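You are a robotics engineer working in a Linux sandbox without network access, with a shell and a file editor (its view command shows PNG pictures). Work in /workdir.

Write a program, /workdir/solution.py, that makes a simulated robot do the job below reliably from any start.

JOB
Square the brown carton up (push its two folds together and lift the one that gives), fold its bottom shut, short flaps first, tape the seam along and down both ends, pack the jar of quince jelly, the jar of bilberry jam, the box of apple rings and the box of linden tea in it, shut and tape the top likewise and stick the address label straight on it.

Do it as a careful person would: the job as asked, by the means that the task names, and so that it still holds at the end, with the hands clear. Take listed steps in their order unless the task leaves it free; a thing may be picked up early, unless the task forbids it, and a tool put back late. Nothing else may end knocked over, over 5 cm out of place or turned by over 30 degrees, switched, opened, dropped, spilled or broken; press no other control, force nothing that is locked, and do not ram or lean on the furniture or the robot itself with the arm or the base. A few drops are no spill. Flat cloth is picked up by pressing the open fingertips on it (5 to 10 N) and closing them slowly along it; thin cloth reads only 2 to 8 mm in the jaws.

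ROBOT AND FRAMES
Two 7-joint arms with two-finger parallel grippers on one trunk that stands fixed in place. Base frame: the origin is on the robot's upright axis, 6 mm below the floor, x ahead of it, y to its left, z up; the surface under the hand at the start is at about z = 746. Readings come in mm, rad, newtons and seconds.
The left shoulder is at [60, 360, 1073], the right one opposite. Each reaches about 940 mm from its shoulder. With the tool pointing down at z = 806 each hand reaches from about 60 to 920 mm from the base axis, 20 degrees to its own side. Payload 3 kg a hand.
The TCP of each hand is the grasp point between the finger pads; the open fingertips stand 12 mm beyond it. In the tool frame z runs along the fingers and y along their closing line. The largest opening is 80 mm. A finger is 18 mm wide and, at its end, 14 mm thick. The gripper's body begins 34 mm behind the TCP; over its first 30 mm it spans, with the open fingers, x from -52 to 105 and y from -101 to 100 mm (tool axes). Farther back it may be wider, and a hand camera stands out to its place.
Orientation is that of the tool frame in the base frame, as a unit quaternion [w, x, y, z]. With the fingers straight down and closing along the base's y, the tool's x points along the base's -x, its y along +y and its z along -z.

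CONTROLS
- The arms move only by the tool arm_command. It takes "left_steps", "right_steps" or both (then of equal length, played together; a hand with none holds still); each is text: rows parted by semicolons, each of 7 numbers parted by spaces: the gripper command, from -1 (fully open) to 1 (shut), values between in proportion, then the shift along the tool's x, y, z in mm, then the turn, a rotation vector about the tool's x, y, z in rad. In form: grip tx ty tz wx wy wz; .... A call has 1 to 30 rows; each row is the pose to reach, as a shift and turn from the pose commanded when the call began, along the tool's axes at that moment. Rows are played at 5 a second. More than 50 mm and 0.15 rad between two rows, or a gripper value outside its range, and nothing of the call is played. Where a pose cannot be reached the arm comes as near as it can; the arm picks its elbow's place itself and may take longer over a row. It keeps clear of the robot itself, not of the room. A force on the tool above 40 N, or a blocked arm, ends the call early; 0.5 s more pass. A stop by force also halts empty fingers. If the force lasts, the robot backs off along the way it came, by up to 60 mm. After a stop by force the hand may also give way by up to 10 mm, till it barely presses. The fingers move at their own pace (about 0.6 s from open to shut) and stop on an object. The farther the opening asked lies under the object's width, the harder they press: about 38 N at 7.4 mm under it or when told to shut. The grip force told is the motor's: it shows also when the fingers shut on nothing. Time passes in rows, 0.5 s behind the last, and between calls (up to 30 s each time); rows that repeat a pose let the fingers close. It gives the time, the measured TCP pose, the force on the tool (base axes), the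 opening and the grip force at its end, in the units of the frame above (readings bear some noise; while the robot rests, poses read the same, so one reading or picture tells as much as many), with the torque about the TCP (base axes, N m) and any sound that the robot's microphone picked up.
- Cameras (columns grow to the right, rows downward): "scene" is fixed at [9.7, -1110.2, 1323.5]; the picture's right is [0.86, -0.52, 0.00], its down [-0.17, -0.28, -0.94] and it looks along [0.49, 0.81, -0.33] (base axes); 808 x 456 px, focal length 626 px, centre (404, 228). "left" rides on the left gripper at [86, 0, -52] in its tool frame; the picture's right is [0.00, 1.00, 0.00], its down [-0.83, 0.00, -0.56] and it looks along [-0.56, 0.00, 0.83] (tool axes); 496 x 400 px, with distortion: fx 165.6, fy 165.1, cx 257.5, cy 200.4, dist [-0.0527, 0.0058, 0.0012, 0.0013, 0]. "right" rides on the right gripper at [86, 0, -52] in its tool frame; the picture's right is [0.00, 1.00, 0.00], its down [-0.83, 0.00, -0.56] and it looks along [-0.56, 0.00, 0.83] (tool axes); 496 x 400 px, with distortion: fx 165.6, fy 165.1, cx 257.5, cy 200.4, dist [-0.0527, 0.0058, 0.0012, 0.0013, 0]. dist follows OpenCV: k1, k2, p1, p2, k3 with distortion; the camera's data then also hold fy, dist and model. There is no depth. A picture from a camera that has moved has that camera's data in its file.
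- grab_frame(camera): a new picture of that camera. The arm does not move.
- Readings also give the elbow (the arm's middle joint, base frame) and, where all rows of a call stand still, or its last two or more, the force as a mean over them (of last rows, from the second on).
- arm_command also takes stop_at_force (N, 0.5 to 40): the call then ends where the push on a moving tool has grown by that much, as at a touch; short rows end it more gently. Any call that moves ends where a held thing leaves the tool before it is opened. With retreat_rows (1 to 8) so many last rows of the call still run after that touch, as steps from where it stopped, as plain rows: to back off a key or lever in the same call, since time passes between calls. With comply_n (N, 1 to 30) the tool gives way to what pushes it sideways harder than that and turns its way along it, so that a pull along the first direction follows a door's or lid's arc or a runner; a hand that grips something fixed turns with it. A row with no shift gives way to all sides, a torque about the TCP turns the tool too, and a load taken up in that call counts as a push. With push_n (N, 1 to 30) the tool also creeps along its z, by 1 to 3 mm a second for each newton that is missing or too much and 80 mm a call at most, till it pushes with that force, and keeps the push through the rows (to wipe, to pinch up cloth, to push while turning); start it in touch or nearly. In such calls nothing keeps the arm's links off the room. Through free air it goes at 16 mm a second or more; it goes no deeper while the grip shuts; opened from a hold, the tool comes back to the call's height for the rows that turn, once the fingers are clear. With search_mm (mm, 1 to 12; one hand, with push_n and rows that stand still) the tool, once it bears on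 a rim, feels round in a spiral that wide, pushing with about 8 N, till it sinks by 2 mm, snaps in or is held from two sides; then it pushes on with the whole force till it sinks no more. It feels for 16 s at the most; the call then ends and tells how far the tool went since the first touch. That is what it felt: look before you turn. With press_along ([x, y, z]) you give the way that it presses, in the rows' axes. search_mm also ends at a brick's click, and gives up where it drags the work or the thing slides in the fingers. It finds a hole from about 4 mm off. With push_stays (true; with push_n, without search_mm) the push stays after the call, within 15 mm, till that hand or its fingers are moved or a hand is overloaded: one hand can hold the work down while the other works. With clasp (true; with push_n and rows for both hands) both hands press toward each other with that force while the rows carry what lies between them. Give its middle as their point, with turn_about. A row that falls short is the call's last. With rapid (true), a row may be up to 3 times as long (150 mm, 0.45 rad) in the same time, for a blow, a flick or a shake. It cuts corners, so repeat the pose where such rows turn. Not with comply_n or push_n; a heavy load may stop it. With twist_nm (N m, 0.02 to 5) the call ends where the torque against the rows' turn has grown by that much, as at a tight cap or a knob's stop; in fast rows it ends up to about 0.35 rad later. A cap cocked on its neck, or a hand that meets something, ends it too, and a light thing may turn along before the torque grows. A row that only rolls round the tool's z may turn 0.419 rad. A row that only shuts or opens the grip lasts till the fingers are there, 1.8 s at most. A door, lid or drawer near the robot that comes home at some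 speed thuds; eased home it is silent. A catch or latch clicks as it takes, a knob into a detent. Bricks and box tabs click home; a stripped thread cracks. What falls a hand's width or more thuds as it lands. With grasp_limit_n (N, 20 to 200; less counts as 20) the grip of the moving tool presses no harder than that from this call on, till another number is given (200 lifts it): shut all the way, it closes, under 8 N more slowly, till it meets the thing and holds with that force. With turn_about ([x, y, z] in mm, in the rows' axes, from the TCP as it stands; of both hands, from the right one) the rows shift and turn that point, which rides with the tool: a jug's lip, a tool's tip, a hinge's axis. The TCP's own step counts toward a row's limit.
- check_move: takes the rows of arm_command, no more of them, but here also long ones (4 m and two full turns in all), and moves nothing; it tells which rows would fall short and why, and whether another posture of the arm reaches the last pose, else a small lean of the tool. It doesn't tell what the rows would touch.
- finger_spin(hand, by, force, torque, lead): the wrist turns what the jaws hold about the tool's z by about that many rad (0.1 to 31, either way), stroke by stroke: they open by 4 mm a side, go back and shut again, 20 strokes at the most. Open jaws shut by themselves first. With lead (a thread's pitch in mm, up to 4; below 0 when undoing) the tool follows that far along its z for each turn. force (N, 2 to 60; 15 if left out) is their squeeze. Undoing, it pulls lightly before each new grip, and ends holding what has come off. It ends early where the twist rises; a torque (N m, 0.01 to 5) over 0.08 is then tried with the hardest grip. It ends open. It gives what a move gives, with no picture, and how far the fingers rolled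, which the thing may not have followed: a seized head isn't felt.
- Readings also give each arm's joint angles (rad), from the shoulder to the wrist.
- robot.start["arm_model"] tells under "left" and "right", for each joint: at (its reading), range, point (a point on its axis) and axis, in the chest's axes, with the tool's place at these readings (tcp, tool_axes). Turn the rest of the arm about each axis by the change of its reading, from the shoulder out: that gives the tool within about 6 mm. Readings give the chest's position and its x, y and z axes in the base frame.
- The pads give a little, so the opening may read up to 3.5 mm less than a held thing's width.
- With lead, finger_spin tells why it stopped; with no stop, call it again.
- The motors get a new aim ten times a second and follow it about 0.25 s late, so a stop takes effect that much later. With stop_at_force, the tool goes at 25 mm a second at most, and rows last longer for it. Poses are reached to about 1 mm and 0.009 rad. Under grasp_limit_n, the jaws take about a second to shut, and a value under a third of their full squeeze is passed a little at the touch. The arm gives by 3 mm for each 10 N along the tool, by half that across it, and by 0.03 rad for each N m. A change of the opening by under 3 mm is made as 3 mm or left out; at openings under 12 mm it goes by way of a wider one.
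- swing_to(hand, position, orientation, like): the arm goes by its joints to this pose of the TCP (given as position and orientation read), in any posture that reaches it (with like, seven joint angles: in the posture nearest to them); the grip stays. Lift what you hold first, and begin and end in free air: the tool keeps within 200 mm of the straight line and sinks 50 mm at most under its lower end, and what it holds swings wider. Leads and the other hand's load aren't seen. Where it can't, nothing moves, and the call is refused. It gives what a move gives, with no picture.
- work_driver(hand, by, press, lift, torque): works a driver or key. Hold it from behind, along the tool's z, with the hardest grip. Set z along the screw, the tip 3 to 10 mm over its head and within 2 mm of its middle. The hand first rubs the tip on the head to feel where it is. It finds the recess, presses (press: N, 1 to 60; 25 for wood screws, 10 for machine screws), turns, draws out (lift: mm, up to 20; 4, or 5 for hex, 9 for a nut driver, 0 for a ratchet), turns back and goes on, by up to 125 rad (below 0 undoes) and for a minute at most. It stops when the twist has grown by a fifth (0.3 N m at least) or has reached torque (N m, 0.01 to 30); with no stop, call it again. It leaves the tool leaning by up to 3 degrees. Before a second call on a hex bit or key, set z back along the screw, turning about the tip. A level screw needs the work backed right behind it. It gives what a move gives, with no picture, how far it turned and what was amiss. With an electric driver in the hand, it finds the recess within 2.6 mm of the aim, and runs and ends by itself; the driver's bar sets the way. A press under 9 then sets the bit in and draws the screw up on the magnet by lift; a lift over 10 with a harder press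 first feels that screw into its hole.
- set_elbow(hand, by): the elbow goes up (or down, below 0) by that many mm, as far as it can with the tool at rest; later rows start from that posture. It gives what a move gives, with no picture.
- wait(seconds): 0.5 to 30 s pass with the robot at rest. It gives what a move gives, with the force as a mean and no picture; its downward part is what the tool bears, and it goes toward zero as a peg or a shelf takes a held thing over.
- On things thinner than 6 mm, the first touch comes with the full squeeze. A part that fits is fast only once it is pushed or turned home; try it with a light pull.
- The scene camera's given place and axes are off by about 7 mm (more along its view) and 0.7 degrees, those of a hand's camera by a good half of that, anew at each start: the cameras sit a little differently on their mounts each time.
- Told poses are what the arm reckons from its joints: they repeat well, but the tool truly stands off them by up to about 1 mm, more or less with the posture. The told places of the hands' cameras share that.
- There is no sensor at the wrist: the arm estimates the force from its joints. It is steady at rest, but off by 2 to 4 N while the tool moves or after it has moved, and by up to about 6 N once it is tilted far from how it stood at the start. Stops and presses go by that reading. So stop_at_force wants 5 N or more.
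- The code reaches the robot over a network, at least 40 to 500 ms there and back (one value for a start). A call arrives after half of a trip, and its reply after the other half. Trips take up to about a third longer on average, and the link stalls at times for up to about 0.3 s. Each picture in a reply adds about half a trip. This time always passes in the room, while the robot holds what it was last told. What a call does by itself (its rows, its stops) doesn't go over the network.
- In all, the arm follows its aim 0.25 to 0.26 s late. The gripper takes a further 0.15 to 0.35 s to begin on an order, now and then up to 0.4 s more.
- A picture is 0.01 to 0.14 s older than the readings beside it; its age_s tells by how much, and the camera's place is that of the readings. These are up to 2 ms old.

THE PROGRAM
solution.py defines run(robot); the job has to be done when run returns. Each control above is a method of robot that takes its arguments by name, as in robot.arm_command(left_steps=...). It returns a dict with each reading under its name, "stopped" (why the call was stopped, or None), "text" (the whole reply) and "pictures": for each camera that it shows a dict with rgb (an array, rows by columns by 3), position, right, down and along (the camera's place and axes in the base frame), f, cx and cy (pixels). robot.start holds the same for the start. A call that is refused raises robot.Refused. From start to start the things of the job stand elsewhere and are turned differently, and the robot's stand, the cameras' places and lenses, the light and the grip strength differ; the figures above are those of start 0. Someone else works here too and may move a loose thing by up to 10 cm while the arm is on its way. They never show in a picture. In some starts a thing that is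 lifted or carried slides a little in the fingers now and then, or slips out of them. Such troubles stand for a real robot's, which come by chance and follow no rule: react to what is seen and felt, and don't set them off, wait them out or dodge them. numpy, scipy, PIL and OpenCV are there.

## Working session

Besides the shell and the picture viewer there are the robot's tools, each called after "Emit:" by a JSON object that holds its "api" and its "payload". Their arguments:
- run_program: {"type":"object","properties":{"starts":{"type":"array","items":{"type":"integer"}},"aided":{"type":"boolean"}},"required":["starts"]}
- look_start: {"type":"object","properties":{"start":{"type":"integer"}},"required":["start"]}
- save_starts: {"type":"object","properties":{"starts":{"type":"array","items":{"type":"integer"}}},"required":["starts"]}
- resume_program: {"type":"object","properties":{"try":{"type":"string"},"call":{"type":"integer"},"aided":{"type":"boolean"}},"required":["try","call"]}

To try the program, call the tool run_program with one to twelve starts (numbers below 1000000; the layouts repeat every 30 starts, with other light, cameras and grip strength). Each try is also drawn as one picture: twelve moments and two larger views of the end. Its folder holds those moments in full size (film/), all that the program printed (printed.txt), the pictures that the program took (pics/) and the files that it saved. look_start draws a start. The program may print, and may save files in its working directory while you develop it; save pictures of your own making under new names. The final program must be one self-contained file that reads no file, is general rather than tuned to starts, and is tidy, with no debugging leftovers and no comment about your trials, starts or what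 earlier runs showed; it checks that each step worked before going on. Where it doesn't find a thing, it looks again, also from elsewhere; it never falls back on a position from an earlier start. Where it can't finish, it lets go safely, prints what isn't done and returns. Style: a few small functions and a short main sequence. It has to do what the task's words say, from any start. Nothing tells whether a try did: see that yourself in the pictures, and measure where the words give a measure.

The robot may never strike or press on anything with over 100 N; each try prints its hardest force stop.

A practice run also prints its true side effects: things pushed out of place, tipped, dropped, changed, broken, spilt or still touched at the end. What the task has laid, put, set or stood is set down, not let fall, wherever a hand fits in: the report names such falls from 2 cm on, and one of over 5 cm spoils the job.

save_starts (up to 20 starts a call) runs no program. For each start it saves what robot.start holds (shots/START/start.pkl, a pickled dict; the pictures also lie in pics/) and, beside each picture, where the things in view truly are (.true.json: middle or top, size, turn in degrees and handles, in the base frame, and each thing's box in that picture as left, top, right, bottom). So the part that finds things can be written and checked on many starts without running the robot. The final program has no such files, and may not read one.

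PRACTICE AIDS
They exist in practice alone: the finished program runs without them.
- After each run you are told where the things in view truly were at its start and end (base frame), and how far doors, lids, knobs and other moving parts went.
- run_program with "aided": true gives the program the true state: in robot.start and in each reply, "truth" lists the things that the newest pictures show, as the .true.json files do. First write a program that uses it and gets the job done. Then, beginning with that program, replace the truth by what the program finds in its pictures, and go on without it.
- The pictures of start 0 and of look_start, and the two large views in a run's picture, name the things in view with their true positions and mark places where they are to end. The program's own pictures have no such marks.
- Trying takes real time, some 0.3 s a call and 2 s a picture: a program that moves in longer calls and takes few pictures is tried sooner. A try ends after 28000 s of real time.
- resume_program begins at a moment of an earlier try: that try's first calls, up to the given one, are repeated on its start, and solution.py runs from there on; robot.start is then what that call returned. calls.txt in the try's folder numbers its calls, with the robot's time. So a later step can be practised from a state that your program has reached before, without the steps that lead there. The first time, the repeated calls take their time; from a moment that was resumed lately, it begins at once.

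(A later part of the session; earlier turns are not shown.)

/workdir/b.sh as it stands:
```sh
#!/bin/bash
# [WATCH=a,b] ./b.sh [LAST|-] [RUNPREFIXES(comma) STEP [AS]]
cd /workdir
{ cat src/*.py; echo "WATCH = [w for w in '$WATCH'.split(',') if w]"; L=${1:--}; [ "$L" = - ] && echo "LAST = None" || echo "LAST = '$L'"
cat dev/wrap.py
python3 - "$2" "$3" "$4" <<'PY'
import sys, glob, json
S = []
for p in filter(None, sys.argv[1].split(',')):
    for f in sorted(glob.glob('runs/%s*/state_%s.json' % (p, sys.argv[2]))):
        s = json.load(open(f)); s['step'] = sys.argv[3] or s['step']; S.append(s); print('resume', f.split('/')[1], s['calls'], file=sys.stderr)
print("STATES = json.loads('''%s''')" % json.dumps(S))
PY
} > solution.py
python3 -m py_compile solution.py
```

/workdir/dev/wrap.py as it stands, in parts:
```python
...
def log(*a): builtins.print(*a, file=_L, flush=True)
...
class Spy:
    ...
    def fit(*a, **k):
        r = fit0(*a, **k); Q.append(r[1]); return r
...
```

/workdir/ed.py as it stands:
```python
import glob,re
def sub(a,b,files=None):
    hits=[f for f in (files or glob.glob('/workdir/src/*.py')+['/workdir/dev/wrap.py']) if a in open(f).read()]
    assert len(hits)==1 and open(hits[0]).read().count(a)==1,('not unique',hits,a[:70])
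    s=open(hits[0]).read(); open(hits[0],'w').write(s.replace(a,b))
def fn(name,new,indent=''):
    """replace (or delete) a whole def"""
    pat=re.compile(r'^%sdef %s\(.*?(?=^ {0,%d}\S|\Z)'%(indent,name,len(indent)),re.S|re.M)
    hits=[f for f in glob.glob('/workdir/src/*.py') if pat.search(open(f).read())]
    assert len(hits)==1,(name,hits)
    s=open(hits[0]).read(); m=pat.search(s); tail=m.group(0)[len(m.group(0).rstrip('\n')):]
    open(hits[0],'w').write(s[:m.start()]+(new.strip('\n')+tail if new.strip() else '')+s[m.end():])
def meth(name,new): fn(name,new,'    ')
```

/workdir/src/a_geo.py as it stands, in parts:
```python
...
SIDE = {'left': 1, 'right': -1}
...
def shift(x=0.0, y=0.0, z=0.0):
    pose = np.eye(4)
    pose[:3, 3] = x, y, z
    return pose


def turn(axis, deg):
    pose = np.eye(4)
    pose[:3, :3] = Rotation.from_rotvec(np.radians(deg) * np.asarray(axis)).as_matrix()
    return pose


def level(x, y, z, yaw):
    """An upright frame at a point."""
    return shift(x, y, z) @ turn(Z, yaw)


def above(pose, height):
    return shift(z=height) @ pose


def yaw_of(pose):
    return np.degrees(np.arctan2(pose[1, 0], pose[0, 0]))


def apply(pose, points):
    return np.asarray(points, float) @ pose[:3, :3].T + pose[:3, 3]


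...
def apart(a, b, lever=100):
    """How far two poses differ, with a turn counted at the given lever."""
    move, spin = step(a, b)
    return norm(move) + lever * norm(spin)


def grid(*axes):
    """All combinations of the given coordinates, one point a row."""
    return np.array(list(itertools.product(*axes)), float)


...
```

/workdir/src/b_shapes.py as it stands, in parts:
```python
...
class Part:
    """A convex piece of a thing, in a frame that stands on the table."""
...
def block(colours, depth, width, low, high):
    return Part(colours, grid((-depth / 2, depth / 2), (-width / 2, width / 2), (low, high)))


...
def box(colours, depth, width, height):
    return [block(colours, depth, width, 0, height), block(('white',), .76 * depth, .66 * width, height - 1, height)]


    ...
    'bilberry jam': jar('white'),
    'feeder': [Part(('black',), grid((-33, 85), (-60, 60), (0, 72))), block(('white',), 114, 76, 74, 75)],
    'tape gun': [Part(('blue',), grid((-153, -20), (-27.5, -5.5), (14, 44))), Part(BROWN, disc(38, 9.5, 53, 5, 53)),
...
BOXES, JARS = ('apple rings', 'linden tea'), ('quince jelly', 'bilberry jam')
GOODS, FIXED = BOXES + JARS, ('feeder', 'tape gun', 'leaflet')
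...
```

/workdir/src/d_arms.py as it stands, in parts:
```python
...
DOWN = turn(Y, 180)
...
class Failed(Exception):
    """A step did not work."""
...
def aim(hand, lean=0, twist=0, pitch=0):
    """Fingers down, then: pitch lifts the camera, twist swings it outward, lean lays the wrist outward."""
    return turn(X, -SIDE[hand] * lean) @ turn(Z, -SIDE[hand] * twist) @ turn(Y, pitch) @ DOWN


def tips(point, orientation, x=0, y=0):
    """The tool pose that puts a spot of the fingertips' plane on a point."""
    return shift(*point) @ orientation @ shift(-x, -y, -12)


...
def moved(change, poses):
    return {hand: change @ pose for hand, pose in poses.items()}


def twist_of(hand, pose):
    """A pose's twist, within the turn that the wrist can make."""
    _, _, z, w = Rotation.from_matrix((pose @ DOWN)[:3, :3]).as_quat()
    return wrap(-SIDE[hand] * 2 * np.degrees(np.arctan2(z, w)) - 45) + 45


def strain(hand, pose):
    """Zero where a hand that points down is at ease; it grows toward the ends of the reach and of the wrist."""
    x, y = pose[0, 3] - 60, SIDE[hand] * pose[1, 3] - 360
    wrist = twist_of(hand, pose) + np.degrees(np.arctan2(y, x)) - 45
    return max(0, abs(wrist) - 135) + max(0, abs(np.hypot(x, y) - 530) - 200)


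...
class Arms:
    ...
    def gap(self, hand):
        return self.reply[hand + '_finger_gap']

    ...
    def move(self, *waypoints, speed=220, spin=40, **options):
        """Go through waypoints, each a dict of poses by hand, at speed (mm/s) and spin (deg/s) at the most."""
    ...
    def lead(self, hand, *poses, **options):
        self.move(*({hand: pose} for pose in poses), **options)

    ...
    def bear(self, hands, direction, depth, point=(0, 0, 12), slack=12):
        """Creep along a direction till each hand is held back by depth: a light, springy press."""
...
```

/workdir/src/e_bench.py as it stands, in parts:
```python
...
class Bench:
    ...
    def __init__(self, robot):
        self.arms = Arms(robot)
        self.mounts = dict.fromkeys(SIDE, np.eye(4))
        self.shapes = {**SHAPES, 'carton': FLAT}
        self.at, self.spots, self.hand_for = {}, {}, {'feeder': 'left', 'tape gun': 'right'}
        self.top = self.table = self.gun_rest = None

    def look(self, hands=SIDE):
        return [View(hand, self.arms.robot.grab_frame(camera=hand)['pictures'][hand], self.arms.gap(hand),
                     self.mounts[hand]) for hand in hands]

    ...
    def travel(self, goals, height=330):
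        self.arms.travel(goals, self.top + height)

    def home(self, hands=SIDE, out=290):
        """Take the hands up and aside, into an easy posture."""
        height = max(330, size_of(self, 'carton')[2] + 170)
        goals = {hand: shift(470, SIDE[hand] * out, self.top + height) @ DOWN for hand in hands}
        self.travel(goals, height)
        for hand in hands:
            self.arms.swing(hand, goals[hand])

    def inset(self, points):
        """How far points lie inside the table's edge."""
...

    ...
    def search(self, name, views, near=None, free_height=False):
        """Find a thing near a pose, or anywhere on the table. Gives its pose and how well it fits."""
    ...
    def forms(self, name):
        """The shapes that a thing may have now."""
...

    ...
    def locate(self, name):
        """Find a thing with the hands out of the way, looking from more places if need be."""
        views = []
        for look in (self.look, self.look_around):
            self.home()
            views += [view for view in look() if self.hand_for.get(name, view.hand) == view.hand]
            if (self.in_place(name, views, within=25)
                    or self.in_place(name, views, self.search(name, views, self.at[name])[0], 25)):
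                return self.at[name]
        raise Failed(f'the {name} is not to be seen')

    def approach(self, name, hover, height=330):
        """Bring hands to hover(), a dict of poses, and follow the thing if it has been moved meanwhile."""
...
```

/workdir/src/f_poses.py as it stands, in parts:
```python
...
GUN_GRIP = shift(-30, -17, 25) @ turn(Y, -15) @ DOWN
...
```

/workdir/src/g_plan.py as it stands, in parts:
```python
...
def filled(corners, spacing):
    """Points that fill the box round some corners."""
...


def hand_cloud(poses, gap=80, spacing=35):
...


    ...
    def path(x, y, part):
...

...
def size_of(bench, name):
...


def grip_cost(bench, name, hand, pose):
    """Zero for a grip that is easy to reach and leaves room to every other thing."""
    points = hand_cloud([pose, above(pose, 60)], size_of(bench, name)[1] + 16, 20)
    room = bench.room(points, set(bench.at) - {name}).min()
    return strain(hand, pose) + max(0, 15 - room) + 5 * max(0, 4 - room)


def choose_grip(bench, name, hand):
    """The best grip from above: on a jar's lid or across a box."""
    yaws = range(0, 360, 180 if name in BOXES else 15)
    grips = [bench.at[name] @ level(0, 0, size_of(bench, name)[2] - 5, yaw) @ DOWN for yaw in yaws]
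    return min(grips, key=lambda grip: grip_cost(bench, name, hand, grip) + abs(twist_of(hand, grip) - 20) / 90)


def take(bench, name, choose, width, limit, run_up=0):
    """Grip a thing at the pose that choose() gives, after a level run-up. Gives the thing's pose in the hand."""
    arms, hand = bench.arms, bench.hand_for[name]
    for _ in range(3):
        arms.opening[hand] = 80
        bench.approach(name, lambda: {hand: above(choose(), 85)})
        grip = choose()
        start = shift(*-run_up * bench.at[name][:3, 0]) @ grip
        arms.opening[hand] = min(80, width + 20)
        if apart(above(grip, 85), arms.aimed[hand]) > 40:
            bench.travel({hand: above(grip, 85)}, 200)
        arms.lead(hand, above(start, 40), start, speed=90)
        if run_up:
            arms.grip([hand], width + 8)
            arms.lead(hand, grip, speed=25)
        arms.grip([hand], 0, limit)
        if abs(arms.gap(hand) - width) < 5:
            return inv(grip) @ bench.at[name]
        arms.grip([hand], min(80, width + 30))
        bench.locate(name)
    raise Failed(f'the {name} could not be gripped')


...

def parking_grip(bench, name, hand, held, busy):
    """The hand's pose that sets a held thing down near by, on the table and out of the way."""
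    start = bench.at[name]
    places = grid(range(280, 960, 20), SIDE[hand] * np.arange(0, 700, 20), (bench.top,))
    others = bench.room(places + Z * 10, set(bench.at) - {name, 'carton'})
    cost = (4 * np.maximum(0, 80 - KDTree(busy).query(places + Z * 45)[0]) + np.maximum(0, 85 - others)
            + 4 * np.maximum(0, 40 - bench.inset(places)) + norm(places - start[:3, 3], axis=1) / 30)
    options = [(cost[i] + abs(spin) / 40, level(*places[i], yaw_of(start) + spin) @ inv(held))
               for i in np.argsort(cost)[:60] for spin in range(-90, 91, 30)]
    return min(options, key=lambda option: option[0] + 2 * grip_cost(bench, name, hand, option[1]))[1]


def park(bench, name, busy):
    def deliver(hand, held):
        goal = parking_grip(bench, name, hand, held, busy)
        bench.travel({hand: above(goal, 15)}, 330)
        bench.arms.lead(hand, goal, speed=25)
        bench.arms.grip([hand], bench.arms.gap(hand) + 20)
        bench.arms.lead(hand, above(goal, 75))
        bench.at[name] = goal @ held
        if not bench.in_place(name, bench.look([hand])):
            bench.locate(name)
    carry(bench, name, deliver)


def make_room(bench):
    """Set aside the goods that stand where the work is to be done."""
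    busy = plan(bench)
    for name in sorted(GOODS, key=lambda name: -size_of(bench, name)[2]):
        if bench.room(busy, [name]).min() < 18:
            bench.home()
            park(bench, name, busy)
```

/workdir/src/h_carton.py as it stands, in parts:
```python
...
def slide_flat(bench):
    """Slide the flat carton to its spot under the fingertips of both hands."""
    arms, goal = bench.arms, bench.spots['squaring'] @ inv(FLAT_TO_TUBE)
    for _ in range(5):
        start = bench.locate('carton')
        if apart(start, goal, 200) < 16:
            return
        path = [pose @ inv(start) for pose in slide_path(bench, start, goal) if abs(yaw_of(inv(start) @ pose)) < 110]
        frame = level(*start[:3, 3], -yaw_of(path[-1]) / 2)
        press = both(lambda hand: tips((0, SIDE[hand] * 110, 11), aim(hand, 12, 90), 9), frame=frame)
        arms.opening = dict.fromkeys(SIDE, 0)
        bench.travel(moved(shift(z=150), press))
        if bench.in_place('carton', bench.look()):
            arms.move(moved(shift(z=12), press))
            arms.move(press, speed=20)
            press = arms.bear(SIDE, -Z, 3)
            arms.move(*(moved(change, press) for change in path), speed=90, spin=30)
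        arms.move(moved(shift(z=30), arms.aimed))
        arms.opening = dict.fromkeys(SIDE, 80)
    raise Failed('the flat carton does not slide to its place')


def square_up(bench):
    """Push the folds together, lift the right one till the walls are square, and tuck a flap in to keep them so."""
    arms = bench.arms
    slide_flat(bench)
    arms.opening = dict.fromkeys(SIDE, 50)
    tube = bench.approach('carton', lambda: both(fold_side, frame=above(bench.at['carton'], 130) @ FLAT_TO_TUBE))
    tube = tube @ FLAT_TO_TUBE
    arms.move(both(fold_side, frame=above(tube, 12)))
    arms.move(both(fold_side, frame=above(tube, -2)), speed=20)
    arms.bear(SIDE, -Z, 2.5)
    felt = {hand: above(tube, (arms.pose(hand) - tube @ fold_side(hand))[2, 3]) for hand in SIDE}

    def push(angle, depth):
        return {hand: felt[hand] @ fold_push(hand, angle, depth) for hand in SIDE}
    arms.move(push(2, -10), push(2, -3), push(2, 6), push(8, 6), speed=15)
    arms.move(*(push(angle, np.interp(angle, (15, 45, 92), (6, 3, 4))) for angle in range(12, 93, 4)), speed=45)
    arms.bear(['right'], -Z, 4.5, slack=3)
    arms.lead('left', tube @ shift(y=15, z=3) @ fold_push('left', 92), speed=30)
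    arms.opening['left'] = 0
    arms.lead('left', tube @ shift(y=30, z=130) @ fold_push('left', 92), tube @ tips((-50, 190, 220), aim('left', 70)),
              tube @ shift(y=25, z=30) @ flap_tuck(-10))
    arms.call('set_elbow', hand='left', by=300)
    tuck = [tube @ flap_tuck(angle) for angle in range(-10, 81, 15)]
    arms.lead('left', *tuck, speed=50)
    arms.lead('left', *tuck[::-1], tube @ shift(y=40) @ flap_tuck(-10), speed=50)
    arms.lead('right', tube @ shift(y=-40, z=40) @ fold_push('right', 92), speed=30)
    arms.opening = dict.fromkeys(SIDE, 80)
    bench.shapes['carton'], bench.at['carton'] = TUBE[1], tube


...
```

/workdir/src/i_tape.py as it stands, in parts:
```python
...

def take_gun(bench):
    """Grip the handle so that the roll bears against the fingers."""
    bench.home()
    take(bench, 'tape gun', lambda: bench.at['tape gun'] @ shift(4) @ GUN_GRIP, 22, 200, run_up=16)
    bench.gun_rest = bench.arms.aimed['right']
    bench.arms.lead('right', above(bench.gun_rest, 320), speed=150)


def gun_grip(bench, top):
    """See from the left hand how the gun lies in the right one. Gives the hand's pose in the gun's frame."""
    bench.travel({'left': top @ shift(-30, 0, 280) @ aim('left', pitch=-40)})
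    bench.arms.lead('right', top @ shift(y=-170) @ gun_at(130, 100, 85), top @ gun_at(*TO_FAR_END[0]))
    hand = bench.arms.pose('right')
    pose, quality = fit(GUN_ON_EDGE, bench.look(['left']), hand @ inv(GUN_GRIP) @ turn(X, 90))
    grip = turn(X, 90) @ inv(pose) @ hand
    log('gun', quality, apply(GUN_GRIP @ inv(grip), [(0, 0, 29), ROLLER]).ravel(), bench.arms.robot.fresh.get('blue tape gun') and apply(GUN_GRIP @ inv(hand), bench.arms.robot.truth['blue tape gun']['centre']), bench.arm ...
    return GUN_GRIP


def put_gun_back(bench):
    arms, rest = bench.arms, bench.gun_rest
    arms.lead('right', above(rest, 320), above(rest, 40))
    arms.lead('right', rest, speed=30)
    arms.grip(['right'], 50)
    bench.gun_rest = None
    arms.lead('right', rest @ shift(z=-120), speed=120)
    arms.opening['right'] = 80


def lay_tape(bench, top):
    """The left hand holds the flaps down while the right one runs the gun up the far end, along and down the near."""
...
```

```bash
cd /workdir && python3 - <<'E'
from ed import *
sub("""    'feeder': [Part(('black',), grid((-33, 85), (-60, 60), (0, 72))), block(('white',), 114, 76, 74, 75)],""",
"""    'feeder': [block((), 114, 76, 0, 75), Part(('black',), grid((-33, 85), (-60, 60), (0, 72))),
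               block(('white',), 114, 76, 74, 75)],""")
meth('in_place','''
    def in_place(self, name, views, within=15):
        """Whether the views show a thing near where it was; if so, its pose and form are brought up to date."""
        def best_fit(start):
            return max(((*fit(form, views, start), form) for form in self.forms(name)), key=lambda found: found[1])
        pose, quality, form = best_fit(self.at[name])
        if quality < .7:
            elsewhere = best_fit(self.search(name, views, self.at[name])[0])
            if elsewhere[1] > quality + .1 * (quality > .38):
                pose, quality, form = elsewhere
        if quality < .38 or apart(pose, self.at[name], 0) > within:
            return False
        self.at[name], self.shapes[name] = pose, form
        return True
''')
sub('''            if (self.in_place(name, views, within=25)
                    or self.in_place(name, views, self.search(name, views, self.at[name])[0], 25)):
''','''            if self.in_place(name, views, within=350):
''')
sub("self.top = self.table = self.gun_rest = None","self.top, self.table, self.taken_at = None, None, {}")
sub('''            arms.move(*(moved(change, press) for change in path), speed=90, spin=30)
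''','''            arms.move(*(moved(change, press) for change in path), speed=90, spin=30)
            bench.at['carton'] = path[-1] @ start
''')
fn('grip_cost','''
def width_of(bench, name):
    """How wide a thing is where it is gripped."""
    return 22 if name == 'tape gun' else 44 if name in JARS else size_of(bench, name)[1]


def grip_room(bench, name, grip):
    """The least distance between the open hand at a grip and any other thing."""
    points = hand_cloud([grip, above(grip, 60)], width_of(bench, name) + 20, 15)
    return bench.room(points, set(bench.at) - {name}).min()


def grip_cost(bench, name, grip):
    """Near zero for a grip that is easy to reach and leaves room to every other thing."""
    hand, room = bench.hand_for[name], grip_room(bench, name, grip)
    return strain(hand, grip) + abs(twist_of(hand, grip) - 20) / 90 + max(0, 15 - room) + 10 * max(0, 7 - room)
''')
fn('choose_grip','''
def choose_grip(bench, name):
    """The best grip from above: on the gun's handle, on a jar's lid or across a box."""
    if name == 'tape gun':
        return bench.at[name] @ shift(4) @ GUN_GRIP
    yaws = range(0, 360, 180 if name in BOXES else 15)
    grips = [bench.at[name] @ level(0, 0, size_of(bench, name)[2] - 5, yaw) @ DOWN for yaw in yaws]
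    return min(grips, key=lambda grip: grip_cost(bench, name, grip))


def drag_clear(bench, name, grip):
    """Drag a thing under the shut fingertips to where there is room for a grip."""
    arms, hand, start = bench.arms, bench.hand_for[name], bench.at[name]
    body = apply(start, filled(bench.shapes[name][0].corners, 25))

    def cost(way):
        room = bench.room(body + np.linspace(way / 6, way, 6)[:, None], set(bench.at) - {name}).min(1)
        tight = np.maximum(0, 6 - room).sum() + max(0, 50 - bench.inset(start[:3, 3] + way))
        return 5 * tight + grip_cost(bench, name, shift(*way) @ grip) + norm(way) / 10
    way = shift(*min(grid(range(-140, 141, 20), range(-140, 141, 20), (0,)), key=cost))
    press = min((start @ tips((0, 0, size_of(bench, name)[2]), turn(Z, yaw) @ DOWN) for yaw in range(0, 360, 30)),
                key=lambda pose: grip_cost(bench, name, pose))
    arms.opening[hand] = 0
    bench.travel({hand: above(press, 12)}, 150)
    arms.lead(hand, press, speed=20)
    press = arms.bear([hand], -Z, 2.5)[hand]
    arms.lead(hand, way @ press, above(way @ press, 60), speed=50)
    bench.at[name] = way @ start
''')
fn('take','''
def take(bench, name):
    """Grip a thing. The gun's handle is slid along till its roll bears against the fingers. Gives the grip."""
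    arms, hand = bench.arms, bench.hand_for[name]
    for _ in range(5):
        arms.opening[hand] = 80
        bench.approach(name, lambda: {hand: above(choose_grip(bench, name), 85)})
        grip, width = choose_grip(bench, name), width_of(bench, name)
        if name in GOODS and grip_room(bench, name, grip) < 4:
            drag_clear(bench, name, grip)
            continue
        start = grip if name in GOODS else shift(*-16 * bench.at[name][:3, 0]) @ grip
        arms.opening[hand] = width + 20
        bench.travel({hand: above(start, 70)}, 130)
        arms.lead(hand, start, stop_at_force=12)
        if name not in GOODS:
            arms.grip([hand], width + 8)
            arms.lead(hand, grip, speed=25)
        arms.grip([hand], 0, 20 if name in GOODS else 200)
        if abs(arms.gap(hand) - width) < 5:
            return grip
        arms.grip([hand], width + 24)
        bench.locate(name)
    raise Failed(f'the {name} could not be gripped')


def set_down(bench, name, held, place):
    """Stand a held thing on the table and let go of it."""
    arms, hand, grip = bench.arms, bench.hand_for[name], place @ inv(held)
    bench.travel({hand: above(grip, 40)})
    arms.lead(hand, grip, speed=30)
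    arms.grip([hand], arms.gap(hand) + 24)
    arms.lead(hand, grip @ shift(z=-90), speed=120)
    arms.opening[hand], bench.at[name] = 80, place
''')
fn('carry','''
def carry(bench, name, use, put_back=False):
    """Pick a thing up for use(held), with held its pose in the hand, and fetch it again if it slips."""
    arms, hand, origin, used = bench.arms, bench.hand_for[name], None, False
    for _ in range(4):
        grip = take(bench, name)
        held = inv(grip) @ bench.at[name]
        origin = bench.at[name] if origin is None else origin
        try:
            arms.lead(hand, above(grip, 120), speed=80)
            if not used:
                use(held)
                used = True
            return set_down(bench, name, held, origin) if put_back else None
        except Slipped:
            fallen = arms.pose(hand) @ held
            arms.opening[hand], bench.at[name] = 80, level(*fallen[:2, 3], bench.top, yaw_of(fallen))
            bench.locate(name)
        except Failed:
            set_down(bench, name, held, origin)
            raise
    raise Failed(f'the {name} keeps slipping')
''')
fn('parking_grip','''
def parking_place(bench, name, held, busy):
    """A place near by for a held thing, well on the table and out of the way."""
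    start = bench.at[name]
    places = grid(range(280, 960, 20), SIDE[bench.hand_for[name]] * np.arange(0, 700, 20), (bench.top,))
    others = bench.room(places + Z * 10, set(bench.at) - {name, 'carton'})
    cost = (4 * np.maximum(0, 80 - KDTree(busy).query(places + Z * 45)[0]) + np.maximum(0, 85 - others)
            + 4 * np.maximum(0, 40 - bench.inset(places)) + norm(places - start[:3, 3], axis=1) / 30)
    options = [(cost[i] + abs(spin) / 40, level(*places[i], yaw_of(start) + spin))
               for i in np.argsort(cost)[:60] for spin in range(-90, 91, 30)]
    return min(options, key=lambda option: option[0] + 2 * grip_cost(bench, name, option[1] @ inv(held)))[1]
''')
fn('park','''
def park(bench, name, busy):
    carry(bench, name, lambda held: set_down(bench, name, held, parking_place(bench, name, held, busy)))
    if not bench.in_place(name, bench.look([bench.hand_for[name]])):
        bench.locate(name)
''')
fn('take_gun',''); fn('put_gun_back','')
sub('''    take_gun(bench)
    lay_tape(bench, top)
    put_gun_back(bench)
''','''    bench.home()
    carry(bench, 'tape gun', lambda held: lay_tape(bench, top), put_back=True)
''')
sub('''    bench.travel({'left': top @ shift(-30, 0, 280) @ aim('left', pitch=-40)})
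''','''    raised = above(bench.arms.aimed['right'], 200)
    bench.travel({'left': top @ shift(-30, 0, 280) @ aim('left', pitch=-40), 'right': raised})
''')
sub("    return GUN_GRIP\n","    return grip if quality > .35 else GUN_GRIP\n")
sub('''    arms = bench.arms

    def deliver(hand, held):
        def goal():''','''    arms, hand = bench.arms, bench.hand_for[name]

    def deliver(held):
        def goal():''')
sub("log('gun', quality","log('CHECK gun', quality")
E
grep -n "pose=None\|in_place(" src/*.py | head -20; ./b.sh
```

```text
src/e_bench.py:64:    def in_place(self, name, views, within=15):
src/e_bench.py:89:            if self.in_place(name, views, within=350):
src/e_bench.py:97:            if self.in_place(name, self.look(hover())):
src/g_plan.py:203:    if not bench.in_place(name, bench.look([bench.hand_for[name]])):
src/h_carton.py:16:        if bench.in_place('carton', bench.look()):
src/h_carton.py:146:        if bench.in_place('carton', bench.look()):
src/k_label.py:59:    bench.in_place('carton', views)
```

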